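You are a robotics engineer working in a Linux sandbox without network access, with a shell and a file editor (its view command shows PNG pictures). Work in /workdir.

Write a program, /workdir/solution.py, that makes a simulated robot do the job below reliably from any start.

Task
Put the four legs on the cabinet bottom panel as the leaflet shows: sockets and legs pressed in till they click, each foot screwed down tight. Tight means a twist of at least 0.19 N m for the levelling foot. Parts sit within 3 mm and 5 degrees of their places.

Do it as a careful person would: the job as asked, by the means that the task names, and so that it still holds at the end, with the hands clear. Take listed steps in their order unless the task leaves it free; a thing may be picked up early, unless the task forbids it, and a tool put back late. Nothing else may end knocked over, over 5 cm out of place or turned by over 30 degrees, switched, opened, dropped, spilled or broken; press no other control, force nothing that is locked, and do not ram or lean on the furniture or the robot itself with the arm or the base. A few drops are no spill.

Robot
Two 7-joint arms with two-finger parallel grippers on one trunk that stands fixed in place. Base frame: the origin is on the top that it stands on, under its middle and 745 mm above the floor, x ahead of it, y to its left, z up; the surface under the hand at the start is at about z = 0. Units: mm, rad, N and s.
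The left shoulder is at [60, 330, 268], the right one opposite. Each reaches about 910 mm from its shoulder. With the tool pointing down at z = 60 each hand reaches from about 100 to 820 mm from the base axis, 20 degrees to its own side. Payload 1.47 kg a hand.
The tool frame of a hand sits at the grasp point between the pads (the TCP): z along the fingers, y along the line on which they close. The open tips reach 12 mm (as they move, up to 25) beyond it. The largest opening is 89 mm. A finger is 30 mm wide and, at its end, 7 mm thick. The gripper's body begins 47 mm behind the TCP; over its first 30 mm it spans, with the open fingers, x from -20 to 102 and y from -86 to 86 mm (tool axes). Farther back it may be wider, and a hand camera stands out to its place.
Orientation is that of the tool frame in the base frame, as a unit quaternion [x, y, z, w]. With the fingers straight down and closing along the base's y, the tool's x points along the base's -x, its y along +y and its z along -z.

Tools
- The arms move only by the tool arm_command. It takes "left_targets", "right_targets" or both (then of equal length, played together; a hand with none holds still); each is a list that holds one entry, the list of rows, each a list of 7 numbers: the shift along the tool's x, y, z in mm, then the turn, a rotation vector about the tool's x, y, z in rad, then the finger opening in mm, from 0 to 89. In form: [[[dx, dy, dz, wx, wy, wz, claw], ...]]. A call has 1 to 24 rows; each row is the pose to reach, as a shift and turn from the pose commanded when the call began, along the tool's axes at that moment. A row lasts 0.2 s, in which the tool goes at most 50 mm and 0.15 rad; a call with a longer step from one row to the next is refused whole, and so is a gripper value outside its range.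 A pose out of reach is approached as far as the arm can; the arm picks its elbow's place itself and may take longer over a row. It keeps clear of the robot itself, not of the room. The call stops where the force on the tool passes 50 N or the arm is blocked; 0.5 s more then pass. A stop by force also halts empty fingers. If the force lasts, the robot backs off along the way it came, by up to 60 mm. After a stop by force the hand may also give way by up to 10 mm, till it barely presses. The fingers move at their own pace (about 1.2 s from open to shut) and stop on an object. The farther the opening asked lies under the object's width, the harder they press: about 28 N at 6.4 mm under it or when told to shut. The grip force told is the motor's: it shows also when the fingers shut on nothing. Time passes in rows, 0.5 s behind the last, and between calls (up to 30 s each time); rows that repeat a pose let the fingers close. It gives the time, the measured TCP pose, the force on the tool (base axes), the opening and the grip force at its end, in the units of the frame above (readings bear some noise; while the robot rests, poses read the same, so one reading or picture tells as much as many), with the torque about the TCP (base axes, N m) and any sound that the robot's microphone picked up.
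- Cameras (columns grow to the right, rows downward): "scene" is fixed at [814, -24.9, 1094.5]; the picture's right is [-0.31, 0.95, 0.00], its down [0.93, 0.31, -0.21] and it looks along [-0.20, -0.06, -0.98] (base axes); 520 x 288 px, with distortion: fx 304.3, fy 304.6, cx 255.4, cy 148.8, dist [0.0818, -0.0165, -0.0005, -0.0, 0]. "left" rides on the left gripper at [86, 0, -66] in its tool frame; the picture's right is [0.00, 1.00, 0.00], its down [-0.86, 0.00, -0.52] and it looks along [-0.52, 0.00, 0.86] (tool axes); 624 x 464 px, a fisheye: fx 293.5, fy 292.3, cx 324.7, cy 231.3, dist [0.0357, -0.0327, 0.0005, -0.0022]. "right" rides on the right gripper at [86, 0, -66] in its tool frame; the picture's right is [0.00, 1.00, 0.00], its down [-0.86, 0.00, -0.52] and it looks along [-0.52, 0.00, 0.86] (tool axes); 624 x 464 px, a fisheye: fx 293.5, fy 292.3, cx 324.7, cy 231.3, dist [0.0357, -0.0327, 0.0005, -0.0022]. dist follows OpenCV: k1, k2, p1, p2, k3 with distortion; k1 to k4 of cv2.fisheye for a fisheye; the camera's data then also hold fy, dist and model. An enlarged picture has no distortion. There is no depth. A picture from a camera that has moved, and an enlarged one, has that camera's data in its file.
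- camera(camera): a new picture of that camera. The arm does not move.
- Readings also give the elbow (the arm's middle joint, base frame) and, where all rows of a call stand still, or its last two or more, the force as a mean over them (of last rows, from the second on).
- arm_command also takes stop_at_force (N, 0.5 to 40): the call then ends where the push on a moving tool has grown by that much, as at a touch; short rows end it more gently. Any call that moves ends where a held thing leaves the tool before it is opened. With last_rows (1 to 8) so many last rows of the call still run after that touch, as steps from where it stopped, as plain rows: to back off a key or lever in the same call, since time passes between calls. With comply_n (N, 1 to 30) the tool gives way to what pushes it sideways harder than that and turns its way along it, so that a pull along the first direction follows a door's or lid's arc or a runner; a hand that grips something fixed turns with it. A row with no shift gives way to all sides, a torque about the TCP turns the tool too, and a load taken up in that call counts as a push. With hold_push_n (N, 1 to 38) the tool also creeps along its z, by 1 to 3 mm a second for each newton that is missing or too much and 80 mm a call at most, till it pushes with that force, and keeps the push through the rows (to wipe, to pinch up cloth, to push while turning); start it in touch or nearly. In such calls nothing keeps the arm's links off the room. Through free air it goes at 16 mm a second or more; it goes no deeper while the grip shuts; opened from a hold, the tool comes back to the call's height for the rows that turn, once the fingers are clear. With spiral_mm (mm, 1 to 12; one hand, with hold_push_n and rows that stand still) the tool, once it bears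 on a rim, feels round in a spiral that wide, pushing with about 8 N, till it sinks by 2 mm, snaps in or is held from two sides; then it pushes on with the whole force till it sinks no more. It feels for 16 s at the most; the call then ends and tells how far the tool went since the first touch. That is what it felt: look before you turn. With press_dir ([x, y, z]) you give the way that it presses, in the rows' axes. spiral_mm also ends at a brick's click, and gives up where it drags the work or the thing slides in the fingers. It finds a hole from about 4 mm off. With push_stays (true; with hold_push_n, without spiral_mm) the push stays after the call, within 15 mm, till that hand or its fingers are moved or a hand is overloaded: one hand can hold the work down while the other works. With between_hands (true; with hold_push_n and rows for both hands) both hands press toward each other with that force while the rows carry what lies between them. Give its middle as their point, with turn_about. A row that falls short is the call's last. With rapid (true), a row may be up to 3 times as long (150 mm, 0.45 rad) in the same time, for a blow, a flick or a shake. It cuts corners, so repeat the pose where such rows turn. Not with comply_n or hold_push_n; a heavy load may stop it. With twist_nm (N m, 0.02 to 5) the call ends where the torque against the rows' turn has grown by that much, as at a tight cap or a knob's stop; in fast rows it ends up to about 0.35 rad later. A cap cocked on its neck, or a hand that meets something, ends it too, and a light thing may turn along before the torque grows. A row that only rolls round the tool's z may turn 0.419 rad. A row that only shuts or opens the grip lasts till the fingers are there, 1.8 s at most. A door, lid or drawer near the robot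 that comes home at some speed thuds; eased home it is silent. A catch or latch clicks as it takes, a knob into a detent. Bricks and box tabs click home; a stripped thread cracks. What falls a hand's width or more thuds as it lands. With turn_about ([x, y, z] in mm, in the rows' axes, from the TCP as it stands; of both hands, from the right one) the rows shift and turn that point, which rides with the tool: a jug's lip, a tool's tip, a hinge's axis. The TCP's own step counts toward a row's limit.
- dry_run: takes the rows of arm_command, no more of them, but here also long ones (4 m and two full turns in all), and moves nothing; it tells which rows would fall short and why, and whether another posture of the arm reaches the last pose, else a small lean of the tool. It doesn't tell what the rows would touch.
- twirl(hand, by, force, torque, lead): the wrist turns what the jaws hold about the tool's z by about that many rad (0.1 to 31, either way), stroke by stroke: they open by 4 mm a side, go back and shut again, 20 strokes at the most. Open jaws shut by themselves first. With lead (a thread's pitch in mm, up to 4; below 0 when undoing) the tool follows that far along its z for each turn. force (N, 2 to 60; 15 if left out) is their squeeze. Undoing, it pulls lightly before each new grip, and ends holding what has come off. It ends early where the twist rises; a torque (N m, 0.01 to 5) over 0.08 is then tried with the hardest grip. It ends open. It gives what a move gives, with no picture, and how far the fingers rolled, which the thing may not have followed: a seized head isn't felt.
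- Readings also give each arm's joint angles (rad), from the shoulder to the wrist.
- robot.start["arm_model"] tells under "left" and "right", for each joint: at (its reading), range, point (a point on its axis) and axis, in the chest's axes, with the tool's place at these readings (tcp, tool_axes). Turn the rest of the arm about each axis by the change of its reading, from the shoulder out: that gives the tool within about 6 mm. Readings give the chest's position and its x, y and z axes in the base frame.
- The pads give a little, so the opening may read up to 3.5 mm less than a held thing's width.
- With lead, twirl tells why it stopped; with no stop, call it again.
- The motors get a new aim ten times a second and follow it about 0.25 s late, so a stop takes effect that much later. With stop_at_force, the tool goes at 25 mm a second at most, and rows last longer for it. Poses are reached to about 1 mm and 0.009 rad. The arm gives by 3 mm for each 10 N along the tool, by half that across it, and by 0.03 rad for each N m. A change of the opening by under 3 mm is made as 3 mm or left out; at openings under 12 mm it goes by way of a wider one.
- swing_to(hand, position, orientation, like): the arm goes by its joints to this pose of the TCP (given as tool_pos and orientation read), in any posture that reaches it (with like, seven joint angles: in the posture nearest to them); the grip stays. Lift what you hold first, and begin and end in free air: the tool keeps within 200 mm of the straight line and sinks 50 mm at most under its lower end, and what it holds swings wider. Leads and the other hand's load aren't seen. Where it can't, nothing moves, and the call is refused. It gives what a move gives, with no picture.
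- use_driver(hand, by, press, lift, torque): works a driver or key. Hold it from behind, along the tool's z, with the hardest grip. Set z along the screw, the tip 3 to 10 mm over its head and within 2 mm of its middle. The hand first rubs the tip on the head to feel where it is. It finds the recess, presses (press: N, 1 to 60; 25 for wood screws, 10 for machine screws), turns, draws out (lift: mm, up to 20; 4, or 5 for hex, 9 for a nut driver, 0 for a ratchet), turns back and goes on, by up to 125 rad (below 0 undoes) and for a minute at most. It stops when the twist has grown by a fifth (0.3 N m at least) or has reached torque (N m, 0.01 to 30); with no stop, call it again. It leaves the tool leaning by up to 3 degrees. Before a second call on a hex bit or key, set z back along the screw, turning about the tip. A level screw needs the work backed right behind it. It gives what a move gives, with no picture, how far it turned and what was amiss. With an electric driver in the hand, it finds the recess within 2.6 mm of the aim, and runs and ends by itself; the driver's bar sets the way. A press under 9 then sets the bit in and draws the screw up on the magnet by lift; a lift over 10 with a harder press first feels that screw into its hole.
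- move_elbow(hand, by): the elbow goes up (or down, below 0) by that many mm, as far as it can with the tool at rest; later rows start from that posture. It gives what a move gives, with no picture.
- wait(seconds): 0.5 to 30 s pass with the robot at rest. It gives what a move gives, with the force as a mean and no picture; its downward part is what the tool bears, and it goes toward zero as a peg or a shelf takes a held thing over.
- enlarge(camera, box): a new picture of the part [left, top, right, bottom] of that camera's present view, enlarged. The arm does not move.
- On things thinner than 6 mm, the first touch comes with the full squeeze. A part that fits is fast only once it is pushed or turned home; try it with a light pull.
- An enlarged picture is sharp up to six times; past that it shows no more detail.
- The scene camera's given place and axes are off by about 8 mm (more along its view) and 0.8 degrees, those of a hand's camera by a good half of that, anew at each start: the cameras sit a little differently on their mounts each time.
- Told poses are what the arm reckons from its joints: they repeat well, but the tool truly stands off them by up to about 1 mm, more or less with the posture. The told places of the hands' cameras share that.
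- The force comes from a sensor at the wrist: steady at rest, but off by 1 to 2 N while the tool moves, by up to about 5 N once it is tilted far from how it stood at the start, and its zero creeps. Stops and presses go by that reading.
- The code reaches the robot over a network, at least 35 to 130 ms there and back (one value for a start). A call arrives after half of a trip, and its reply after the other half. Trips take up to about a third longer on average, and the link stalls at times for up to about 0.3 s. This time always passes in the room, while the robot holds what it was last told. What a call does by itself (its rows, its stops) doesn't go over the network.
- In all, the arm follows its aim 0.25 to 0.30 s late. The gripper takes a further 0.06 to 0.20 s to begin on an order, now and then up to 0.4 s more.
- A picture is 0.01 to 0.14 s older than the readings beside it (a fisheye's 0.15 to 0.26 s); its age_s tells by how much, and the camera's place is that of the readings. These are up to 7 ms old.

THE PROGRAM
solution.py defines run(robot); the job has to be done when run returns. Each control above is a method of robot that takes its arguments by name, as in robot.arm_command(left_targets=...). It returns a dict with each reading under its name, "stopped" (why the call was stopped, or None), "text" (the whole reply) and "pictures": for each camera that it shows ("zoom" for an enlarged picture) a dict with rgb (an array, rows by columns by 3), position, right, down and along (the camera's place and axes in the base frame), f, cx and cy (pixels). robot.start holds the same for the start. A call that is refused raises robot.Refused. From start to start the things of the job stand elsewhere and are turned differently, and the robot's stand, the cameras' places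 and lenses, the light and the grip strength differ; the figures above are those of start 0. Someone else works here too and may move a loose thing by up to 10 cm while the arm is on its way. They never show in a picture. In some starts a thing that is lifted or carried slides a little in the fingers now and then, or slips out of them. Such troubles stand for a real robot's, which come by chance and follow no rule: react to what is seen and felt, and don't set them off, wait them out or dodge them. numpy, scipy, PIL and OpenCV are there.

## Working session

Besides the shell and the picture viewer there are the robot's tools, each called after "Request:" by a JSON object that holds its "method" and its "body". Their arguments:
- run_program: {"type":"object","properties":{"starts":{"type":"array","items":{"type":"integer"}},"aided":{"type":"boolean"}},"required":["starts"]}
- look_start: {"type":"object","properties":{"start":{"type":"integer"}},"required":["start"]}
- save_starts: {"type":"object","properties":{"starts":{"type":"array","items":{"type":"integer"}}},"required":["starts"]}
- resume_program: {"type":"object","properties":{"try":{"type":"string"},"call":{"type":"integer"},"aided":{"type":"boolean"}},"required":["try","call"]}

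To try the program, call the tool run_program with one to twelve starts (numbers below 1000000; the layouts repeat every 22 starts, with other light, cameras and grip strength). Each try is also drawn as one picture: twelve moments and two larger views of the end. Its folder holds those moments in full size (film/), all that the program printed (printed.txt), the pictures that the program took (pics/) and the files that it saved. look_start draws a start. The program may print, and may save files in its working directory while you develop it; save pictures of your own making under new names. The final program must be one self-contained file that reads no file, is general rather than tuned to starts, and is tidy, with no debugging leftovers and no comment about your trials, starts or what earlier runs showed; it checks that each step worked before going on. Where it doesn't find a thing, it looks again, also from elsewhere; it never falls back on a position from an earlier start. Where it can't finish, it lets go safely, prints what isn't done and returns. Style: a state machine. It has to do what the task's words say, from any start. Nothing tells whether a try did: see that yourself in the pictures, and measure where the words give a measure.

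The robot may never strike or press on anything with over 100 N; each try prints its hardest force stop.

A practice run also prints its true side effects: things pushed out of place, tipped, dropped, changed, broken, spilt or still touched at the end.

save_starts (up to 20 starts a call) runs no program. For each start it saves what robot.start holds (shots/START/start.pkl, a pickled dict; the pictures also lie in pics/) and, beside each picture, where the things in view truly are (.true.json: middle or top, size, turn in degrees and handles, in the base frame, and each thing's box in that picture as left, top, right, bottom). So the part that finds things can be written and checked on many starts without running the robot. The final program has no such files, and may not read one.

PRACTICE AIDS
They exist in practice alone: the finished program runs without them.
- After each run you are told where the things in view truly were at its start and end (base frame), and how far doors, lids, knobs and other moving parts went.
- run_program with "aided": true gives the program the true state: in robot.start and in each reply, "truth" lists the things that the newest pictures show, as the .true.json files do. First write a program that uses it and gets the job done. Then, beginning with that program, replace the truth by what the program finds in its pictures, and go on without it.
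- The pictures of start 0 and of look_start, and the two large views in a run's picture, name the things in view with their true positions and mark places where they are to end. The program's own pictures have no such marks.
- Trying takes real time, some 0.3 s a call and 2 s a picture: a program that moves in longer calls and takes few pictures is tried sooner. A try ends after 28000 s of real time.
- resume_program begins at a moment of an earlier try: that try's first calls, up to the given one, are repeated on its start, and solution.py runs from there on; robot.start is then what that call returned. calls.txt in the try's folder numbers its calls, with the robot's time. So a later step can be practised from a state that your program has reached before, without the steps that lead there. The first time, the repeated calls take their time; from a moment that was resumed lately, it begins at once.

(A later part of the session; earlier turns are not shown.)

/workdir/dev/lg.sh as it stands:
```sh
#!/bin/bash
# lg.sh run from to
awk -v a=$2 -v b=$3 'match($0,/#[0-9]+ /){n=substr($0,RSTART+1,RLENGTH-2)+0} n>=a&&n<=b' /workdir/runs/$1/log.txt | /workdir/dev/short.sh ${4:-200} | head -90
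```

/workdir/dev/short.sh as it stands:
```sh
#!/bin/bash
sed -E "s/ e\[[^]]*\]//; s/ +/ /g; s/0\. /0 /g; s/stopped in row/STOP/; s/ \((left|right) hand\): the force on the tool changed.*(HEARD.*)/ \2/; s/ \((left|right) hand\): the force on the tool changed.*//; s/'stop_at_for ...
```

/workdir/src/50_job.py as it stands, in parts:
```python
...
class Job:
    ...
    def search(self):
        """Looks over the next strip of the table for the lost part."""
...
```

```bash
cd /workdir; dev/lg.sh 060_start50 486 530 230
```

```text
 #486 look 84 right [('foot', [494.0, -487.0, 27.0], 96.0, 0)]
 locate ['FOOT'] [ 495.45 -488.32 48.98] [5.64 0 0 ] moved [0.86 0.95 0.48] share 0.89
 #487 672.0 r n2 [0 0 0 0 0 0 0.] -> [495.2, -488.9, 49.8] tilt[2 2] F[-0.3, 1.0, 2.5] T[-0.15, 0.09, -0.02] g55.6 j7 0.21 
 #488 673.4 r n4 [ 0.06 -0.06 -30 0 0 0 0 ] -> [494.5, -489.0, 78.9] tilt[2 2] F[0.0, 0.8, -0.6] T[-0.12, 0.01, -0.02] g55.6 j7 0.18 
AIM the near right foot
 #489 674.8 r n4 [ 0.29 -0.26 -136.1 0 0 0 0 ] -> [495.0, -489.2, 215.5] tilt[2 4] F[0.4, 1.0, -0.3] T[-0.15, 0.07, -0.02] g55.6 j7 0.06 
 #490 677.0 r n8 [ -65.07 -250.83 1.33 0 0 0.1 0 ] -> [404.2, -245.7, 213.9] tilt[2 0] F[0.4, 0.9, -0.1] T[-0.15, 0.05, -0.01] g55.6 j7 0.68 
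 #491 look 85 right [('leg', [405.0, -245.0, 79.0], 90.0, 0), ('foot', [404.0, -246.0, 192.0], 90.0, 1)]
 held moved [ 0.65 -1.53 -0.11] [0 0 0.] share 0.83
 locate ['LEG'] [ 405.87 -246.23 131. ] [-0.01 0 0 ] moved [ 0.65 -0.11 0 ] share 0.58
ALIGN the near right foot
 #492 678.2 r n2 [ 1.61 -1.31 31.99 0 0 0 0 ] -> [406.0, -244.8, 182.3] tilt[2 2] F[-0.1, 1.0, -0.3] T[-0.17, -0.02, -0.01] g55.6 j7 0.67 
 #493 look 86 right [('leg', [405.0, -245.0, 79.0], 90.0, 0), ('foot', [406.0, -245.0, 161.0], 90.0, 1)]
 locate ['FLANGE_FRONT'] [ 405.61 -246.02 46. ] [-0.01 0 0 ] moved [-0.26 0.21 0 ] share 1.00
 held moved [-0.3 0.17 -0.1 ] [0 0 0.] share 0.83
SET_FOOT the near right foot
 #494 680.8 r n12 [-0.04 0.04 17.53 0 0 0 0 ] {saf: 2.5} -> [406.1, -244.9, 172.1] tilt[2 0] F[-0.5, 0.3, 0.4] T[-0.16, 0.02, -0.01] g55.6 j7 0.67 STOP 9
 #495 681.8 r n5 [-0.01 -0 7.34 0 0 0 0 ] {saf: 2.5} -> [406.1, -244.9, 172.1] tilt[2 0] F[-0.4, 0.7, 0.6] T[-0.19, 0.03, -0.01] g55.6 j7 0.67 STOP 2
 #496 682.9 r n5 [-0.01 -0 7.34 0 0 0 0 ] {saf: 2.5} -> [406.0, -245.0, 171.9] tilt[2 0] F[-0.2, 0.3, 0.6] T[-0.15, 0.08, -0.01] g55.6 j7 0.67 STOP 3
SETBACK its stud doesn't go in
RECOVER the near right foot
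 #497 683.9 r n2 [0 0 0 0 0 0 0.] -> [406.0, -245.0, 172.0] tilt[2 0] F[-0.3, 0.6, 0.5] T[-0.19, 0.06, -0.01] g55.6 j7 0.67 
 #498 685.1 r n3 [ 0.09 0 -43. 0 0 0 0 ] -> [406.1, -244.7, 214.9] tilt[2 0] F[0.1, 1.2, 0.0] T[-0.19, 0.02, -0.01] g55.6 j7 0.67 
AIM the near right foot
 #499 look 87 right [('leg', [405.0, -245.0, 79.0], 90.0, 0), ('foot', [406.0, -245.0, 193.0], 90.0, 1)]
 held moved [-0.3 0.04 0.16] [0 0 0.] share 0.81
 locate ['LEG'] [ 405.22 -245.97 131. ] [-0.01 0 0 ] moved [-0.65 0.26 0 ] share 0.57
ALIGN the near right foot
 #500 686.3 r n2 [-0.34 -0.37 33.05 0 0 0 0 ] -> [406.3, -244.6, 182.3] tilt[4 2] F[0.4, 1.3, -0.2] T[-0.2, 0.06, -0.01] g55.6 j7 0.67 
 #501 look 88 right [('leg', [405.0, -245.0, 79.0], 90.0, 0), ('foot', [406.0, -245.0, 161.0], 90.0, 1)]
 locate ['FLANGE_FRONT'] [ 405.58 -245.59 46. ] [-0.01 0 0 ] moved [0.37 0.39 0 ] share 1.00
 held moved [0.23 0.02 0.14] [0 0 0.] share 0.83
SET_FOOT the near right foot
 #502 688.8 r n12 [-0.07 0.04 17.83 0 0 0 0 ] {saf: 2.5} -> [405.8, -245.1, 171.5] tilt[2 0] F[-0.3, 0.5, 0.4] T[-0.15, 0.02, 0.0] g55.6 j7 0.67 STOP 9
 #503 689.9 r n5 [-0.01 -0 7.04 0 0 0 0 ] {saf: 2.5} -> [405.8, -245.0, 171.6] tilt[2 0] F[0.0, 0.8, 0.9] T[-0.17, 0.07, -0.01] g55.6 j7 0.67 STOP 3
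 #504 690.9 r n5 [-0.01 -0 7.14 0 0 0 0 ] {saf: 2.5} -> [405.7, -245.0, 171.5] tilt[2 0] F[-0.4, 0.3, 0.9] T[-0.12, 0.05, -0.01] g55.6 j7 0.67 STOP 2
SETBACK its stud doesn't go in
RECOVER the near right foot
 #505 691.9 r n2 [0 0 0 0 0 0 0.] -> [405.7, -245.0, 171.5] tilt[2 0] F[-0.3, 0.5, 0.5] T[-0.16, 0.06, -0.01] g55.6 j7 0.67 
 #506 693.1 r n3 [ 0.09 0 -43.5 0 0 0 0 ] -> [405.9, -244.6, 215.1] tilt[2 2] F[0.3, 1.3, -0.4] T[-0.2, 0.05, -0.01] g55.6 j7 0.66 
AIM the near right foot
 #507 look 89 right [('leg', [405.0, -245.0, 79.0], 90.0, 0), ('foot', [406.0, -244.0, 194.0], 90.0, 1)]
 held moved [ 0.18 0.12 -0.2 ] [0 0 0.] share 0.84
 locate ['LEG'] [ 404.91 -245.94 131. ] [-0.01 0 0 ] moved [-0.3 0.04 0 ] share 0.59
ALIGN the near right foot
 #508 694.2 r n2 [-0.85 -0.1 33.18 0 0 0 0 ] -> [405.3, -244.4, 181.8] tilt[2 2] F[0.1, 1.0, -0.3] T[-0.15, 0.01, -0.01] g55.6 j7 0.67 
 #509 look 90 right [('leg', [405.0, -245.0, 79.0], 90.0, 0), ('foot', [405.0, -244.0, 160.0], 90.0, 1)]
 locate ['FLANGE_FRONT'] [ 405.3 -245.86 46. ] [-0.01 0 0 ] moved [0.39 0.08 0 ] share 1.00
 held moved [-0.23 -0.16 0.36] [0 0 0.] share 0.85
SET_FOOT the near right foot
 #510 696.8 r n12 [-0.04 0.03 17.49 0 0 0 0 ] {saf: 2.5} -> [405.2, -244.5, 171.2] tilt[2 0] F[-0.1, 0.3, 0.7] T[-0.18, 0.05, -0.01] g55.6 j7 0.67 STOP 9
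 #511 697.9 r n5 [-0.01 -0 6.89 0 0 0 0 ] {saf: 2.5} -> [405.3, -244.5, 171.1] tilt[2 0] F[-0.3, 0.3, 0.6] T[-0.18, 0.05, -0.01] g55.6 j7 0.67 STOP 3
 #512 699.0 r n5 [-0.01 -0 6.79 0 0 0 0 ] {saf: 2.5} -> [405.3, -244.6, 171.0] tilt[2 0] F[-0.5, 0.4, 0.6] T[-0.18, 0.02, -0.01] g55.6 j7 0.66 STOP 3
SETBACK its stud doesn't go in
RECOVER the near right foot
 #513 700.0 r n2 [0 0 0 0 0 0 0.] -> [405.3, -244.6, 171.0] tilt[2 0] F[-0.4, 0.3, 0.7] T[-0.15, 0.03, -0.01] g55.6 j7 0.66 
 #514 701.2 r n3 [ 0.09 0 -44. 0 0 0 0 ] -> [405.4, -244.8, 215.4] tilt[2 0] F[0.1, 0.8, -0.1] T[-0.13, 0.01, -0.02] g55.6 j7 0.66 
AIM the near right foot
 #515 look 91 right [('leg', [405.0, -245.0, 79.0], 90.0, 0), ('foot', [405.0, -245.0, 194.0], 90.0, 1)]
 held moved [ 0.22 0.14 -0.32] [0 0 0.] share 0.82
 locate ['LEG'] [ 405.34 -245.83 131. ] [-0.01 0 0 ] moved [0.43 0.11 0 ] share 0.59
ALIGN the near right foot
 #516 702.4 r n2 [ 0.09 -0.49 33.51 0 0 0 0 ] -> [405.3, -244.6, 181.5] tilt[2 2] F[0.4, 1.0, 0.1] T[-0.16, 0.06, -0.01] g55.6 j7 0.66 
 #517 look 92 right [('leg', [405.0, -245.0, 79.0], 90.0, 0), ('foot', [405.0, -244.0, 160.0], 90.0, 1)]
 locate ['FLANGE_FRONT'] [ 405.25 -245.91 46. ] [-0.01 0 0 ] moved [-0.09 -0.08 0 ] share 1.00
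 held moved [-0.08 -0.22 0.23] [0 0 0.] share 0.79
SET_FOOT the near right foot
 #518 704.9 r n12 [-0.03 0.03 17.09 0 0 0 0 ] {saf: 2.5} -> [405.6, -244.0, 171.9] tilt[2 0] F[0.0, 0.1, 0.3] T[-0.15, 0.04, -0.01] g55.6 j7 0.66 STOP 9
 #519 705.9 r n5 [-0.01 -0 7.49 0 0 0 0 ] {saf: 2.5} -> [405.7, -244.1, 171.9] tilt[2 0] F[0.0, 0.2, 0.5] T[-0.12, 0.04, -0.01] g55.6 j7 0.66 STOP 2
 #520 707.0 r n5 [-0.01 -0 7.49 0 0 0 0 ] {saf: 2.5} -> [405.7, -244.3, 171.7] tilt[2 0] F[-0.2, 0.3, 0.9] T[-0.13, 0.04, -0.01] g55.6 j7 0.66 STOP 3
SETBACK its stud doesn't go in
RECOVER the near right foot
 #521 708.0 r n2 [0 0 0 0 0 0 0.] -> [405.7, -244.3, 171.7] tilt[2 0] F[-0.2, 0.2, 0.4] T[-0.12, 0.03, -0.01] g55.6 j7 0.66 
 #522 709.2 r n3 [ 0.09 0 -43.3 0 0 0 0 ] -> [405.4, -244.0, 215.7] tilt[2 0] F[0.0, 0.7, 0.0] T[-0.11, 0.0, -0.01] g55.6 j7 0.65 
AIM the near right foot
 #523 look 93 right [('leg', [405.0, -245.0, 79.0], 90.0, 0), ('foot', [405.0, -244.0, 194.0], 90.0, 1)]
 held moved [-0.09 -0.02 -0.19] [0 0 0.] share 0.78
 locate ['LEG'] [ 404.51 -246.33 131. ] [-0.01 0 0 ] moved [-0.83 -0.5 0 ] share 0.57
ALIGN the near right foot
 #524 710.4 r n2 [-0.57 0.56 33.85 0 0 0 0 ] -> [404.7, -244.4, 181.2] tilt[2 2] F[0.1, 0.7, 0.1] T[-0.12, 0.02, -0.01] g55.6 j7 0.66 
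 #525 look 94 right [('leg', [405.0, -245.0, 79.0], 90.0, 0), ('foot', [405.0, -244.0, 160.0], 90.0, 1)]
 locate ['FLANGE_FRONT'] [ 405.71 -245.99 46. ] [-0.01 0 0 ] moved [1.2 0.34 0 ] share 1.00
 held moved [0.5 0.15 0.2 ] [0 0 0.] share 0.80
SET_FOOT the near right foot
 #526 712.9 r n12 [-0.03 0.03 16.8 0 0 0 0 ] {saf: 2.5} -> [405.1, -244.8, 170.9] tilt[2 0] F[0.1, 0.3, 0.8] T[-0.16, 0.07, -0.01] g55.6 j7 0.65 STOP 9
 #527 look 95 right [('leg', [405.0, -245.0, 79.0], 90.0, 0), ('foot', [405.0, -245.0, 150.0], 90.0, 1)]
 locate ['FLANGE_FRONT'] [ 405.25 -245.97 46. ] [-0.01 0 0 ] moved [0.74 0.35 0 ] share 1.00
 #528 714.4 r n2 [ 0 0 0 0 0 0 75.3] -> [405.1, -244.8, 170.9] tilt[2 0] F[0.3, 0.9, 0.6] T[-0.16, 0.04, -0.01] g75.2 j7 0.65 
SCREW the near right foot
 #529 715.2 r n1 [ 0.06 0 -28.35 0 0 0 75.3 ] -> [405.3, -244.7, 200.0] tilt[4 2] F[0.2, 1.1, -0.2] T[-0.17, 0.04, -0.01] g75.2 j7 0.65 
```

```bash
cd /workdir; dev/lg.sh 060_start102 440 500 200; cat dev/dbg.py
```

```text
 #440 630.1 r n2 [ 0.43 0.3 2.1 0 0 0 38. ] -> [562.8, -294.2, 180.3] tilt[ 1 -2] F[0.1, 0.1, 0.4] T[-0.01, 0.03, -0.01] g38.5 j7 -1.88 
 #441 632.2 r n8 [ 0.02 0.01 7.2 0 0 0 38. ] {saf: 1.5} -> [562.8, -294.3, 175.4] tilt[ 3 -3] F[-0.1, 0.2, 1.0] T[-0.02, 0.04, 0.01] g38.5 j7 -1.88 STOP 8
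 #442 635.1 r n10 [ 0 0 0 0 0 3.93 38. ] {push: np.float64(3.0)} -> [563.1, -294.4, 175.0] tilt[-5 -4] F[-0.1, -0.2, 0.9] T[0.0, -0.03, -0.01] g38.5 j7 1.64 
 #443 636.1 r n2 [ 0.01 0.04 -7. 0 0 0 38. ] -> [563.5, -294.4, 181.9] tilt[-2 -3] F[0.1, 0.2, 0.1] T[-0.02, 0.02, 0.0] g38.5 j7 1.63 
TIGHTEN the far right foot
 #444 637.6 r n4 [ 0 0 0 0 0 -1.29 68. ] -> [563.3, -294.1, 182.0] tilt[0 2] F[0.1, 0.3, 0.2] T[-0.04, 0.02, 0.0] g68.4 j7 0.49 
 #445 638.6 r n2 [ 0.18 0.24 1.75 0 0 0 68. ] -> [563.9, -294.6, 179.8] tilt[-2 2] F[-0.1, 0.3, 0.2] T[-0.04, 0.0, 0.01] g68.4 j7 0.50 
 #446 640.8 r n8 [ 0.06 0.06 30.55 0 0 0 68. ] {saf: 3} -> [563.9, -294.3, 149.7] tilt[-2 2] F[0.1, 0.5, 0.5] T[-0.06, 0.01, 0.0] g68.4 j7 0.53 
 #447 641.8 r n2 [ 0 0 0 0 0 0 68.] -> [563.7, -294.2, 149.6] tilt[-2 2] F[0.0, 0.5, 0.4] T[-0.06, 0.01, 0.0] g68.4 j7 0.53 
 #448 look 80 right [('leg', [565.0, -295.0, 79.0], 90.0, 0), ('foot', [565.0, -295.0, 129.0], 134.0, 0)]
 off centre 0.52
 locate ['FOOT'] [ 563.32 -294.65 150.05] [0 0 0.] moved [-0.16 -0.85 -0.2 ] share 0.77
 #449 643.4 r n4 [-0.23 0.42 0 0 0 0 68. ] -> [562.8, -294.9, 149.5] tilt[-2 2] F[0.0, 0.2, 0.3] T[-0.02, 0.02, 0.0] g68.4 j7 0.53 
 #450 look 81 right [('leg', [565.0, -295.0, 79.0], 90.0, 0), ('foot', [565.0, -295.0, 129.0], 134.0, 0)]
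 off centre -0.05
 locate ['FOOT'] [ 563.09 -294.89 149.87] [0 0 0.] moved [-0.39 -1.09 -0.38] share 0.78
 #451 644.9 r n2 [ 0 0 0 0 0 0 60.] -> [563.4, -295.7, 149.4] tilt[-2 2] F[-0.1, 0.2, 0.3] T[0.0, 0.0, 0.0] g60.5 j7 0.53 
 #452 645.9 r n2 [ 0 0 0 0 0 0 57.] -> [563.4, -295.7, 149.3] tilt[-2 2] F[-0.1, 0.2, 0.3] T[-0.01, -0.01, 0.0] g57.2 j7 0.53 
 #453 647.3 r n2 [0 0 0 0 0 0 0.] -> [563.5, -294.8, 149.7] tilt[-2 2] F[-0.2, 0.5, 0.7] T[-0.01, -0.02, 0.0] g55.4 j7 0.53 
 #454 648.2 r n1 [0 0 0 0 0 0.05 0 ] -> [563.5, -294.7, 149.7] tilt[-2 2] F[-0.1, 0.4, 0.3] T[-0.02, 0.01, 0.04] g55.4 j7 0.57 
 #455 649.0 r n1 [0 0 0 0 0 0.05 0 ] -> [563.5, -294.6, 149.7] tilt[-2 2] F[0.1, 0.3, 0.2] T[0.0, 0.04, 0.04] g55.4 j7 0.61 
 #456 649.8 r n1 [0 0 0 0 0 0.05 0 ] -> [563.5, -294.5, 149.7] tilt[-2 2] F[0.1, 0.6, 0.5] T[-0.04, 0.0, 0.03] g55.4 j7 0.66 
 #457 650.6 r n1 [0 0 0 0 0 0.05 0 ] -> [563.6, -294.4, 149.7] tilt[-2 2] F[0.1, 0.6, 0.9] T[-0.04, -0.01, 0.04] g55.4 j7 0.70 
 #458 651.6 r n1 [0 0 0 0 0 0.05 0 ] -> [563.4, -294.7, 149.4] tilt[-2 2] F[1.2, 1.8, 0.3] T[0.16, -0.1, 0.02] g55.4 j7 0.74 HEARD pop
 #459 653.1 r n2 [ 0 0 0 0 0 0 75.3] -> [563.3, -294.8, 149.4] tilt[-6 -1] F[-0.1, 0.2, 0.2] T[-0.03, 0.0, -0.01] g75.2 j7 0.74 HEARD snap
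 #460 654.2 r n2 [ -0.19 0.09 -32.85 0 0 0 75.3 ] -> [563.2, -295.0, 182.7] tilt[-2 -4] F[-0.1, 0.3, 0.2] T[-0.05, 0.01, 0.0] g75.2 j7 0.71 
TIGHTEN the far right foot
 #461 655.2 r n1 [ 0 0 0 0 0 -0.25 68. ] -> [563.5, -295.0, 182.5] tilt[-2 -2] F[0.0, 0.4, 0.4] T[-0.05, 0.01, -0.01] g68.0 j7 0.50 
 #462 656.2 r n2 [-0.02 -0.66 2.25 0 0 0 68. ] -> [563.3, -294.9, 180.5] tilt[-2 -4] F[0.1, 0.1, 0.4] T[0.0, 0.03, 0.0] g68.0 j7 0.50 
 #463 658.5 r n8 [ 0.06 -0.13 31.25 0 0 0 68. ] {saf: 3} -> [563.2, -293.9, 148.2] tilt[-4 -4] F[-0.1, 0.2, 0.6] T[-0.02, -0.01, 0.0] g68.0 j7 0.53 
 #464 659.5 r n2 [ 0 0 0 0 0 0 68.] -> [563.3, -294.0, 148.6] tilt[-2 -4] F[-0.1, 0.1, 0.6] T[-0.01, 0.0, 0.0] g68.0 j7 0.53 
 #465 look 82 right [('leg', [565.0, -296.0, 79.0], 88.0, 0), ('foot', [565.0, -296.0, 129.0], 120.0, 0)]
 off centre 1.03
 locate ['FOOT'] [ 563.31 -295.24 149.39] [0 0 0.] moved [-0.17 -1.44 -0.86] share 0.82
 #466 661.0 r n4 [ 0.01 0.83 0 0 0 0 68. ] -> [562.6, -294.8, 148.4] tilt[-2 -4] F[0.1, 0.3, 0.2] T[-0.05, 0.02, 0.0] g68.4 j7 0.53 
 #467 look 83 right [('leg', [565.0, -296.0, 79.0], 88.0, 0), ('foot', [565.0, -296.0, 129.0], 120.0, 0)]
 off centre 0.4
 locate ['FOOT'] [ 563.27 -295.03 149.53] [0 0 0.] moved [-0.21 -1.23 -0.72] share 0.79
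 #468 662.5 r n4 [ 0.4 0.32 0 0 0 0 68. ] -> [563.4, -295.3, 148.5] tilt[-2 -4] F[-0.1, 0.4, 0.1] T[-0.06, 0.0, 0.0] g68.4 j7 0.53 
 #469 look 84 right [('leg', [565.0, -296.0, 79.0], 88.0, 0), ('foot', [565.0, -296.0, 129.0], 120.0, 0)]
 off centre -0.31
 locate ['FOOT'] [ 563.07 -295.28 149.25] [0 0 0.] moved [-0.41 -1.49 -1. ] share 0.78
 #470 664.1 r n4 [-0.2 -0.25 0 0 0 0 68. ] -> [563.3, -295.3, 149.4] tilt[-2 -4] F[0.0, 0.2, 0.2] T[-0.03, 0.01, -0.01] g68.0 j7 0.53 
 #471 look 85 right [('leg', [565.0, -296.0, 79.0], 88.0, 0), ('foot', [565.0, -296.0, 129.0], 120.0, 0)]
 off centre -0.46
 locate ['FOOT'] [ 563.05 -294.72 149.43] [0 0 0.] moved [-0.43 -0.93 -0.82] share 0.78
 #472 665.6 r n4 [-0.15 -0.37 0 0 0 0 68. ] -> [562.6, -294.9, 149.2] tilt[-2 -4] F[0.1, 0.3, 0.2] T[-0.03, 0.02, 0.0] g68.0 j7 0.53 
 #473 look 86 right [('leg', [565.0, -296.0, 79.0], 88.0, 0), ('foot', [565.0, -296.0, 129.0], 120.0, 0)]
 off centre 0.35
 locate ['FOOT'] [ 563.13 -295.16 149.4 ] [0 0 0.] moved [-0.35 -1.36 -0.85] share 0.80
 #474 667.1 r n4 [ 0.32 0.28 0 0 0 0 68. ] -> [563.5, -295.2, 149.1] tilt[-2 -4] F[0.0, 0.2, 0.2] T[-0.03, 0.02, 0.01] g68.4 j7 0.53 
 #475 look 87 right [('leg', [565.0, -296.0, 79.0], 88.0, 0), ('foot', [565.0, -296.0, 129.0], 120.0, 0)]
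 off centre -0.16
 locate ['FOOT'] [ 563.3 -295.13 149.51] [0 0 0.] moved [-0.18 -1.33 -0.74] share 0.78
 #476 668.5 r n2 [ 0 0 0 0 0 0 60.] -> [563.5, -295.2, 149.0] tilt[-2 -4] F[0.0, 0.2, 0.2] T[-0.02, 0.03, 0.0] g60.5 j7 0.53 
 #477 669.5 r n2 [ 0 0 0 0 0 0 57.] -> [563.5, -295.2, 149.0] tilt[-2 -4] F[0.1, 0.1, 0.3] T[-0.01, 0.03, 0.0] g57.2 j7 0.53 
 #478 671.0 r n2 [0 0 0 0 0 0 0.] -> [563.5, -295.1, 149.2] tilt[-2 -4] F[0.0, 0.3, 0.5] T[-0.02, 0.02, 0.01] g55.1 j7 0.53 
 #479 671.8 r n1 [0 0 0 0 0 0.05 0 ] -> [563.5, -295.0, 149.2] tilt[-2 -2] F[0.2, 0.3, 0.2] T[-0.03, 0.03, 0.03] g55.1 j7 0.57 
 #480 672.6 r n1 [0 0 0 0 0 0.05 0 ] -> [563.5, -294.9, 149.2] tilt[-2 -4] F[0.0, 0.3, 0.2] T[-0.02, 0.01, 0.05] g55.1 j7 0.62 
 #481 673.4 r n1 [0 0 0 0 0 0.05 0 ] -> [563.5, -294.8, 149.2] tilt[-2 -2] F[-0.1, 0.6, 0.4] T[-0.03, 0.01, 0.08] g55.1 j7 0.66 
 #482 674.2 r n1 [0 0 0 0 0 0.05 0 ] -> [563.6, -294.7, 149.2] tilt[-2 -2] F[0.4, 0.7, 0.3] T[-0.04, 0.05, 0.11] g55.1 j7 0.70 
 #483 675.0 r n1 [0 0 0 0 0 0.05 0 ] -> [563.5, -294.3, 149.4] tilt[-2 -2] F[0.4, 0.5, 0.5] T[-0.01, 0.01, 0.15] g55.1 j7 0.74 
 #484 675.9 r n1 [0 0 0 0 0 0.05 0 ] -> [563.5, -294.2, 149.4] tilt[-2 -2] F[0.4, 0.4, 0.4] T[-0.02, 0.04, 0.2] g55.1 j7 0.79 
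 #485 676.7 r n1 [0 0 0 0 0 0.05 0 ] -> [563.4, -294.2, 149.4] tilt[-2 -2] F[0.4, 0.6, 0.3] T[-0.01, 0.03, -0.01] g55.1 j7 0.84 HEARD pop
 #486 678.1 r n2 [ 0 0 0 0 0 0 75.3] -> [563.4, -294.2, 149.3] tilt[-2 -2] F[0.2, 0.3, 0.1] T[-0.03, 0.03, -0.01] g75.6 j7 0.84 HEARD snap
 #487 679.1 r n2 [ -0.05 0.08 -32.95 0 0 0 75.3 ] -> [562.6, -295.1, 181.9] tilt[ 0 -2] F[-0.1, 0.2, 0.0] T[-0.04, -0.02, -0.01] g75.6 j7 0.80 
TIGHTEN the far right foot
 #488 680.5 r n1 [ 0 0 0 0 0 -0.35 68. ] -> [563.1, -295.3, 182.2] tilt[2 0] F[0.0, 0.2, 0.3] T[-0.02, 0.01, -0.01] g67.7 j7 0.49 
 #489 681.5 r n2 [ 0.37 -0.96 1.95 0 0 0 68. ] -> [563.9, -294.1, 179.9] tilt[2 0] F[0.0, 0.5, 0.5] T[-0.05, 0.01, 0.0] g67.7 j7 0.50 
 #490 683.7 r n8 [-0.06 0 30.65 0 0 0 68. ] {saf: 3} -> [563.2, -293.8, 149.2] tilt[0 0] F[0.0, 0.0, 0.4] T[0.0, 0.01, 0.0] g67.7 j7 0.53 
 #491 684.8 r n2 [ 0 0 0 0 0 0 68.] -> [563.3, -294.0, 149.5] tilt[2 0] F[0.0, 0.1, 0.5] T[-0.01, 0.01, 0.01] g67.7 j7 0.53 
 #492 look 88 right [('leg', [565.0, -296.0, 79.0], 85.0, 0), ('foot', [565.0, -296.0, 129.0], 100.0, 0)]
 off centre 1.21
 locate ['FOOT'] [ 563.11 -295.23 149.15] [0 0 0.] moved [-0.37 -1.44 -1.1 ] share 0.83
 #493 686.3 r n4 [-0.11 0.97 0 0 0 0 68. ] -> [563.4, -294.9, 149.5] tilt[2 0] F[0.2, 0.6, 0.6] T[-0.08, 0.03, -0.01] g67.7 j7 0.52 
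 #494 look 89 right [('leg', [565.0, -296.0, 79.0], 85.0, 0), ('foot', [565.0, -296.0, 129.0], 100.0, 0)]
 off centre -0.2
 locate ['FOOT'] [ 563.06 -295. 149.23] [0 0 0.] moved [-0.42 -1.2 -1.02] share 0.83
 #495 687.8 r n2 [ 0 0 0 0 0 0 60.] -> [563.4, -294.9, 149.4] tilt[2 0] F[0.2, 0.5, 0.5] T[-0.07, 0.03, -0.01] g59.8 j7 0.52 
 #496 688.9 r n2 [ 0 0 0 0 0 0 57.] -> [563.4, -294.9, 149.3] tilt[2 0] F[0.2, 0.5, 0.6] T[-0.07, 0.03, -0.01] g56.9 j7 0.52 
 #497 690.3 r n2 [0 0 0 0 0 0 0.] -> [563.4, -294.9, 149.6] tilt[2 0] F[0.2, 0.4, 0.9] T[-0.07, 0.04, 0.0] g54.7 j7 0.52 
 #498 691.1 r n1 [0 0 0 0 0 0.05 0 ] -> [563.4, -294.8, 149.5] tilt[2 0] F[0.1, 0.0, 0.6] T[-0.04, 0.03, 0.22] g54.7 j7 0.56 
 #499 691.9 r n1 [0 0 0 0 0 0.05 0 ] -> [563.4, -294.7, 149.5] tilt[0 0] F[0.1, 0.3, 0.4] T[-0.05, 0.03, 0.25] g54.7 j7 0.60 
 #500 693.5 r n2 [ 0 0 0 0 0 0 75.3] -> [563.4, -294.7, 149.5] tilt[ 2 -2] F[0.1, 0.5, 0.4] T[-0.06, 0.02, -0.01] g75.6 j7 0.61 


# ================= development logging (not part of the final program)
import pickle as _pickle
np.set_printoptions(precision=2, suppress=True, linewidth=250)
_D = dict(state='', task='', views=[], calls=0, truth={})
_LOG = open('log.txt', 'w')
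def _log(*a):
    print(*a, file=_LOG, flush=True)
def _tell(truth):
    out = []
    for t in truth or []:
        if 'centre' in t: out.append((t['name'], t['centre'], t.get('yaw'), t.get('tilt')))
    return out
class _Robot:
    def __init__(s, r): s.r = r; s.start = r.start; s.Refused = r.Refused
    def __getattr__(s, n):
        f = getattr(s.r, n)
        def call(**k):
            r = f(**k); _D['calls'] += 1; _D['reply'] = r
            if n == 'arm_command':
                h = 'left' if 'left_targets' in k else 'right'; rows = k[h + '_targets'][0]
                o = {a: b for a, b in k.items() if 'targets' not in a}
                R = Rotation.from_quat(r[h + '_orientation']).as_matrix()
                _log(f"  #{_D['calls']} {r['time_s']} {h[0]} n{len(rows)} {np.array(rows[-1])} {o or ''} -> {r[h+'_tool_pos']} tilt{np.round(R[:2,2]*1000).astype(int)} F{r[h+'_force']} T{r[h+'_wrist_torque']} g{r[h+'_finger_gap']} j7 {r[h+'_joint angles'][6]:.2f} e[{r[h+'_joint angles'][0]:.2f} {r[h+'_joint angles'][1]:.2f} {r[h+'_joint angles'][2]:.2f}]",
                     (r['stopped'] or '')[:110], 'HEARD ' + str(r['heard']) if r.get('heard') else '')
            elif n == 'swing_to': _log(f"  #{_D['calls']} swing", np.array(k['like']), '->', r['right_joint angles'], r['right_tool_pos'], r['right_elbow'], r['stopped'])
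            elif r.get('heard'): _log('  HEARD', n, r['heard'])
            if r.get('heard') and r['heard'] != 'snap': print('heard', r['heard'], _D['state'], _D['task'], '#', _D['calls'])
            return r
        return call
_look = Arm.look
def _lk(self):
    v = _look(self); r = _D['reply']; p = r['pictures'][self.name]
    import cv2 as _c
    n = len(_D['views'])
    job = _D['job']
    meta = dict(n=n, call=_D['calls'], state=_D['state'], task=_D['task'], arm=self.name, mount=self.mount.copy(), gap=self.gap, position=self.position, axes=self.axes,
                pic={k: p[k] for k in p if k != 'rgb'}, truth=_tell(r.get('truth')), hold=None if job.hold is None else (job.hold.offset.copy(), job.hold.axes.copy()),
                part=job.part, seat=job.seat, panel=None if self.panel is None else self.panel.copy(), holder=self.holder)
    _D['views'].append(meta)
    _pickle.dump(_D['views'], open('views.pkl', 'wb'))
    near = [t for t in meta['truth'] if np.hypot(t[1][0] - self.position[0], t[1][1] - self.position[1]) < 45]
    _log(f"  #{_D['calls']} look {n} {self.name}", near or '')
    return v
Arm.look = _lk
_locate = locate
_refit = refit_held
def refit_held(view, shape, pose, free):
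    m = _refit(view, shape, pose, free)
    d = m.pose - pose
    _log('     held moved', d[:3], np.degrees(d[3:]), 'share %.2f' % m.share)
    if np.abs(d[:3]).max() > 2.2 or np.abs(d[3:]).max() > .025 or m.share < .55: print('held moved', _D['task'], '#', _D['calls'], d[:3], np.degrees(d[3:]), round(m.share, 2))
    return m
def locate(view, shape, pose, span, free=(X, Y), rises=(0.0,)):
    m = _locate(view, shape, pose, span, free, rises)
    if _D['state'] == 'tighten': _log('     off centre', round(view.in_tool(m.pose[:3])[Y] - _D['job'].arm.jaw_middle, 2))
    name = [k for k, v in globals().items() if v is shape]
    _log('     locate', name[:1], m.pose[:3], np.degrees(m.pose[3:]), 'moved', (m.pose - pose)[:3], 'share %.2f' % m.share)
    return m
_fb = find_boards
def find_boards(*a):
    ms = _fb(*a); _log('     boards', [(m.pose[:4], round(m.share, 2)) for m in ms]); return ms
_cal = calibrate
def calibrate(*a):
    r = _cal(*a); _log('     calibrate', r and (r[0][:3], r[0][3:] * 1000, r[1])); return r
def _wrap_state(name):
    f = getattr(Job, name)
    def g(self):
        _D.update(state=name, task=str(self.task), job=self); _log(name.upper(), self.task)
        try: return f(self)
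        except Setback as e:
            _log('SETBACK', e); print('  in', name, '#', _D['calls']); raise
    setattr(Job, name, g)
for _s in State:
    if _s is not State.END: _wrap_state(_s.name.lower())
_run = run
def run(robot):
    _run(_Robot(robot)); print('calls', _D['calls'], 'looks', len(_D['views']))
_fl = fit_loose
def fit_loose(views, shape, guesses):
    ms = _fl(views, shape, guesses); shown = []
    for m in ms:
        mid = middle_of(shape, m.pose)
        if len(shown) < 2 and all(apart(mid, o) > 30 for o in shown):
            shown.append(mid); _log('     loose', mid, 'tilt %.0f yaw %.0f share %.2f ev %.0f' % (np.degrees(tilt_of(axes_of(m.pose)[:, Z])), np.degrees(m.pose[YAW]), m.share, m.evidence))
    job = _D['job']
    near = lambda t: min(apart(t[1], p) for s, p in job.known_things() if s is shape) > 8
    _log('     truly', [t for t in _tell(_D['reply'].get('truth')) if job.kind.name == t[0].split()[-1] and near(t)])
    return ms
_fw = Arm.first_way
def _first_way(self, spot, ways):
    way = _fw(self, spot, ways)
    if way is None: _log('     way none of', len(ways)); return None
    p, a = way
    _log('     way', [i for i, w in enumerate(ways) if w[0] is p], 'of', len(ways), p, 'yaw %.0f lean %.0f' % (np.degrees(yaw_of(a)), np.degrees(tilt_of(-a[:, Z])) * np.sign(a[Z, X])))
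    return way
Arm.first_way = _first_way
```

```bash
cd /workdir; cat > /tmp/s11.py <<'E'
import re,os,collections
rows=[]
for run in sorted(os.listdir('runs')):
    if run<'050' or not os.path.exists(f'runs/{run}/log.txt'): continue
    L=open(f'runs/{run}/log.txt').read().split('\n')
    for i,l in enumerate(L):
        if l.startswith('SET_FOOT'):
            zs=[]
            for k in L[i+1:i+5]:
                m=re.search(r"stop_at_force.*-> (\[[^]]*\])",k)
                if m: zs.append(eval(m[1])[2])
                else: break
            rows.append((run,l[13:],zs))
import numpy as np
last=np.array([r[2][-1] for r in rows if r[2]])
print(len(last), np.histogram(last,bins=np.arange(160,177,1.0)))
for r in rows:
    if r[2] and (r[2][-1]>167 or len(r[2])>1): print(r)
E
python3 /tmp/s11.py; dev/lg.sh 060_start50 528 545 200
```

```text
137 (array([ 0,  0,  8, 44, 58,  9,  0,  5,  2,  0,  3,  7,  0,  1,  0,  0]), array([160., 161., 162., 163., 164., 165., 166., 167., 168., 169., 170.,
       171., 172., 173., 174., 175., 176.]))
('050_start46', 'far right foot', [171.1, 164.8])
('050_start47', 'near left foot', [167.8])
('050_start48', 'far right foot', [171.5, 171.4, 171.2])
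('050_start50', 'near left foot', [167.7])
('050_start55', 'near left foot', [171.5, 165.0])
('050_start55', 'near right foot', [167.4])
('054_start22', 'far right foot', [173.0, 173.1, 173.4])
('054_start22', 'near right foot', [171.0, 165.8])
('058_start103', 'near left foot', [167.4])
('058_start107', 'near right foot', [170.4, 170.4, 170.3])
('058_start60', 'near right foot', [171.2])
('058_start62', 'far left foot', [171.4, 165.6])
('058_start62', 'near left foot', [170.9, 165.2])
('059_start102', 'far right foot', [171.6, 168.7])
('059_start43', 'far left foot', [168.7])
('059_start50', 'near right foot', [171.1])
('059_start52', 'far right foot', [171.4, 170.9])
('060_start102', 'far right foot', [167.5])
('060_start50', 'near right foot', [172.1, 172.1, 171.9])
('060_start50', 'near right foot', [171.5, 171.6, 171.5])
('060_start50', 'near right foot', [171.2, 171.1, 171.0])
('060_start50', 'near right foot', [171.9, 171.9, 171.7])
('060_start50', 'near right foot', [170.9])
 #528 714.4 r n2 [ 0 0 0 0 0 0 75.3] -> [405.1, -244.8, 170.9] tilt[2 0] F[0.3, 0.9, 0.6] T[-0.16, 0.04, -0.01] g75.2 j7 0.65 
SCREW the near right foot
 #529 715.2 r n1 [ 0.06 0 -28.35 0 0 0 75.3 ] -> [405.3, -244.7, 200.0] tilt[4 2] F[0.2, 1.1, -0.2] T[-0.17, 0.04, -0.01] g75.2 j7 0.65 
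 #530 717.4 r n8 [ 0 0 0 0 0 -3. 38.] -> [405.3, -244.5, 199.7] tilt[4 4] F[0.2, 1.1, -0.2] T[-0.17, 0.02, -0.01] g38.4 j7 -1.96 
 #531 718.4 r n2 [ 0.76 -0.32 1.95 0 0 0 38. ] -> [404.0, -244.2, 197.6] tilt[4 4] F[0.2, 1.2, 0.2] T[-0.18, 0.03, -0.02] g38.4 j7 -1.95 
 #532 722.3 r n18 [ 0.06 -0.07 17.35 0 0 0 38. ] {saf: 1.5} -> [404.2, -244.6, 184.2] tilt[4 4] F[0.4, 0.8, 0.5] T[-0.14, 0.05, -0.01] g38.4 j7 -1.94 STOP 16
 #533 725.6 r n12 [ 0 0 0 0 0 4.7 38. ] {push: np.float64(2.8000000000000003)} -> [404.2, -245.2, 181.8] tilt[ 1 -2] F[0.6, 0.9, 1.0] T[-0.18, 0.04, 0.0] g38.0 j7 2.11 
 #534 726.6 r n2 [ 0.01 -0.01 -7. 0 0 0 38. ] -> [404.3, -245.1, 188.1] tilt[3 0] F[0.5, 0.9, 0.4] T[-0.14, 0.07, -0.02] g38.4 j7 2.11 
 #535 727.6 r n2 [ -0.01 -0.19 -66.9 0 0 0 38. ] -> [403.8, -244.6, 256.2] tilt[ 7 -2] F[0.3, 1.1, 0.4] T[-0.17, 0.04, -0.02] g38.4 j7 2.13 
 #536 swing [ 1.52 -0.47 -1.2 2.36 -0.21 1.21 2.13] -> [1.059, -0.552, -0.682, 2.349, -0.358, 1.253, 2.264] [404.1, -244.4, 256.1] [31.1, -449.9, 539.0] None
 #537 731.8 r n12 [ 0 0 0 0 0 -4.61 38. ] -> [403.9, -244.3, 256.5] tilt[ 8 -1] F[0.3, 1.3, 0.2] T[-0.2, 0.04, -0.02] g38.4 j7 -1.75 
 #538 733.0 r n3 [-0.13 -0.33 70.2 0 0 0 38. ] -> [403.9, -245.4, 185.7] tilt[ 8 -1] F[0.4, 1.1, 0.1] T[-0.17, 0.06, -0.01] g38.4 j7 -1.74 
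 #539 734.6 r n7 [ 0.05 -0.01 6.9 0 0 0 38. ] {saf: 1.5} -> [404.1, -245.1, 182.7] tilt[ 8 -1] F[0.3, 1.2, 1.3] T[-0.18, 0.08, -0.01] g38.4 j7 -1.74 STOP 5
 #540 737.9 r n12 [ 0 0 0 0 0 4.7 38. ] {push: np.float64(2.7)} -> [404.6, -245.2, 180.9] tilt[ 4 -5] F[-0.8, -1.2, 3.9] T[-0.18, 0.14, 0.02] g38.4 j7 2.32 
 #541 738.9 r n2 [ 0.03 -0.03 -7. 0 0 0 38. ] -> [403.9, -244.9, 187.5] tilt[ 8 -4] F[0.3, 1.2, 0.1] T[-0.18, 0.05, -0.02] g38.4 j7 2.33 
 #542 742.1 r n12 [ 0 0 0 0 0 -4.68 38. ] -> [404.3, -245.1, 187.0] tilt[ 8 -3] F[0.2, 1.3, 0.2] T[-0.2, 0.02, -0.01] g38.4 j7 -1.79 
 #543 743.1 r n2 [-0.1 0.43 1.6 0 0 0 38. ] -> [404.5, -245.3, 185.6] tilt[ 8 -3] F[0.4, 1.4, 0.3] T[-0.23, 0.05, -0.02] g38.4 j7 -1.79 
 #544 744.9 r n8 [ 0.06 0.01 7.7 0 0 0 38. ] {saf: 1.5} -> [404.7, -244.9, 181.6] tilt[ 8 -3] F[0.5, 1.1, 0.9] T[-0.2, 0.03, -0.01] g38.4 j7 -1.79 STOP 6
 #545 748.2 r n12 [ 0 0 0 0 0 4.7 38. ] {push: np.float64(2.9)} -> [404.8, -244.8, 179.2] tilt[ 4 -5] F[0.2, 0.3, 2.8] T[-0.2, 0.05, 0.03] g38.4 j7 2.26 
```

```bash
cd /workdir; cat > /tmp/s12.py <<'E'
import re,os,collections
import numpy as np
tot=collections.Counter(); pops=collections.Counter()
for run in sorted(os.listdir('runs')):
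    if run<'045' or not os.path.exists(f'runs/{run}/log.txt'): continue
    L=open(f'runs/{run}/log.txt').read().split('\n')
    st=None; seen=set(); pp=set()
    for l in L:
        if re.match(r'[A-Z_]+ the',l): st=l
        if st and st.startswith('TIGHTEN'):
            seen.add(st)
            if 'HEARD' in l and 'pop' in l.split('HEARD')[1]: pp.add(st)
    for s in seen: tot[run[:3],'right' in s]+=1
    for s in pp: pops[run[:3],'right' in s]+=1
for r in sorted({k[0] for k in tot}): print(r,'left',pops[r,False],'/',tot[r,False],'right',pops[r,True],'/',tot[r,True])
E
python3 /tmp/s12.py; cat src/20_shapes.py
```

```text
050 left 1 / 20 right 3 / 20
054 left 0 / 2 right 0 / 2
056 left 2 / 4 right 1 / 3
058 left 1 / 20 right 1 / 20
059 left 0 / 8 right 2 / 8
060 left 2 / 12 right 5 / 12
# ---------------------------------------------------------------- shapes

BRIGHTER, DARKER, EITHER = 1, -1, 0   # how the picture changes outward across an edge
NEAR, FAR, ALL = 1, -1, 0             # on which side of a thing an edge shows


def edge_rows(points, outward, tangent, change, side=ALL, weight=1.0):
    """One row for each point of an edge: place, outward, tangent, change, side, weight."""
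    count = len(points)
    return np.c_[points, np.broadcast_to(outward, (count, 3)), np.broadcast_to(tangent, (count, 3)),
                 np.tile([change, side, weight], (count, 1))]


def ring(radius, z, change, side=ALL, weight=1.0, x=0.0, y=0.0, count=48):
    angles = np.arange(count) * 2 * np.pi / count
    outward = np.c_[np.cos(angles), np.sin(angles), np.zeros(count)]
    return edge_rows(radius * outward + [x, y, z], outward, np.cross(UP, outward), change, side, weight)


def border(half_x, half_y, z, change, side=ALL, corner=0.0, count=16):
    """The outline of a rectangle with rounded corners."""
    points, outward = [], []
    half = np.array([half_x, half_y, 0.0])
    for quarter in range(4):
        normal = turn(UP, quarter * np.pi / 2)[:, 0]
        along = np.cross(UP, normal)
        straight = abs(along @ half) - corner
        for share in np.linspace(-0.94, 0.94, count):
            points.append(normal * half + along * share * straight)
            outward.append(normal)
        for angle in np.linspace(0.2, 1.37, 5 if corner else 0):
            slant = np.cos(angle) * normal + np.sin(angle) * along
            points.append((normal + along) * (half - corner) + corner * slant)
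            outward.append(slant)
    return edge_rows(np.array(points) + z * UP, outward, np.cross(UP, outward), change, side)


@dataclass
class Shape:
    """The edges of a thing, and the round bodies (radius, low z, high z) that can hide them."""
    parts: list
    bodies: tuple = ()
    flank: int = None
    channel: str = "light"

    @property
    def points(self):
        return np.vstack(self.parts)[:, :3]

    def edges(self, eye):
        """The rows of the edges that an eye at this place in the shape's axes sees."""
        rows = np.vstack(self.parts + self.flanks(eye))
        points, sight = rows[:, :3], eye - rows[:, :3]
        seen = np.sign(np.sum(rows[:, 3:6] * sight, 1)) * rows[:, 10] >= 0
        rise = np.where(np.abs(sight[:, 2]) < 1e-6, 1e-6, sight[:, 2])
        nearest = -np.sum(points[:, :2] * sight[:, :2], 1) / np.sum(sight[:, :2] ** 2 + 1e-9, 1)
        for radius, low, high in self.bodies:
            enter, leave = np.sort([(low - points[:, 2]) / rise, (high - points[:, 2]) / rise], 0)
            enter = np.maximum(enter, 0.0)
            passing = points[:, :2] + sight[:, :2] * np.clip(nearest, enter, leave)[:, None]
            seen &= (leave <= enter) | (np.linalg.norm(passing, axis=1) > radius - 0.3)
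        return rows[seen]

    def flanks(self, eye):
        """The lines along which the round bodies stand out from their background."""
        lines = []
        for radius, low, high in self.bodies if self.flank is not None else ():
            distance = np.hypot(eye[0], eye[1])
            if distance < 2 * radius or high - low < 8:
                continue
            heights = np.arange(low + 2, high, 3.0)
            for sign in (1, -1):
                angle = np.arctan2(eye[1], eye[0]) + sign * np.arccos(radius / distance)
                outward = np.array([np.cos(angle), np.sin(angle), 0.0])
                lines.append(edge_rows(radius * outward + np.outer(heights, UP), outward, UP, self.flank))
        return lines


PANEL_TOP, PANEL_HALF = 18.0, (132.0, 230.0)
HOLDER_TOP, HOLDER_HALF = 22.0, (135.0, 90.0)
CORNER_X, CORNER_Y, PIN_Y, HOLE_RADIUS = 80.0, 170.0, 16.0, 4.8
SLOT_Y = 46.0

PANEL = Shape([border(*PANEL_HALF, 0, DARKER, count=30)])
HOLDER = Shape([border(*HOLDER_HALF, 0, DARKER, FAR), border(*HOLDER_HALF, -HOLDER_TOP, DARKER, NEAR)],
               channel="wood")
BARE_PANEL = Shape([border(*PANEL_HALF, 0, DARKER, FAR, count=30)]
                   + [ring(HOLE_RADIUS, 0, BRIGHTER, x=x, y=y + pin, count=16) for x in (-CORNER_X, CORNER_X)
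                      for y in (-CORNER_Y, CORNER_Y) for pin in (-PIN_Y, PIN_Y)])
HOLE_PAIR = Shape([ring(HOLE_RADIUS, 0, BRIGHTER, y=y, count=24) for y in (-PIN_Y, PIN_Y)])
FLANGE_FRONT = Shape([border(25.6, 29.3, -28, BRIGHTER, NEAR, 13, 10)])
FLANGE = Shape([border(26, 28.9, -23, BRIGHTER, FAR, 13, 10), *FLANGE_FRONT.parts], bodies=((21.5, -23, -2),))
SOCKET = Shape([ring(17.35, 0, BRIGHTER, weight=0.7), ring(16.25, -1.2, BRIGHTER, FAR, 0.7),
                ring(20.5, 0, DARKER, NEAR), ring(21.3, -0.7, EITHER, FAR, 0.5), *FLANGE.parts], FLANGE.bodies)
LEG = Shape([ring(17.4, 0, EITHER, weight=1.5), ring(13.2, 0, BRIGHTER, weight=0.6),
             ring(12.2, -1.15, BRIGHTER, FAR, 0.6), ring(20.25, -85, BRIGHTER, NEAR, 0.7)],
            bodies=((17.4, -82, -2), (20.25, -85, -82)), flank=BRIGHTER)
FOOT = Shape([ring(22.15, 0, BRIGHTER, FAR), ring(20.9, -0.6, DARKER, FAR), ring(26.6, 0.35, DARKER, NEAR, 0.7),
              ring(26.95, -0.15, EITHER, FAR, 0.7), ring(27.65, -13.4, EITHER, NEAR, 0.5)],
             bodies=((26.0, -14, -2),))

# The same parts as they look from any side, for one that has fallen.
LOOSE_SOCKET = Shape([ring(21.3, -0.5, EITHER, count=32), ring(16.8, 0, BRIGHTER, count=32)]
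                     + [border(26, 29, z, EITHER, ALL, 13, 5) for z in (-23, -28)]
                     + [ring(4.5, -39, EITHER, weight=0.5, y=y, count=8) for y in (-PIN_Y, PIN_Y)],
                     bodies=((21.5, -23, -0.5), (25.5, -28, -23)), flank=EITHER)
LOOSE_LEG = Shape([ring(17.4, 0, EITHER, count=32), ring(12.7, 0, BRIGHTER, count=24),
                   ring(20.25, -82, EITHER, count=32), ring(20.25, -85, EITHER, count=32),
                   ring(15.7, -105, EITHER, count=32)],
                  bodies=((17.4, -82, 0), (20.25, -85, -82), (16.0, -105, -85)), flank=EITHER)
LOOSE_FOOT = Shape([ring(27.3, -0.3, EITHER), ring(21.5, 0, EITHER, weight=0.5, count=24), ring(27.6, -13.6, EITHER),
                    ring(11.5, -42.5, EITHER, count=24)],
                   bodies=((27.3, -13.6, -0.3), (11.8, -42.5, -18)), flank=EITHER)
```

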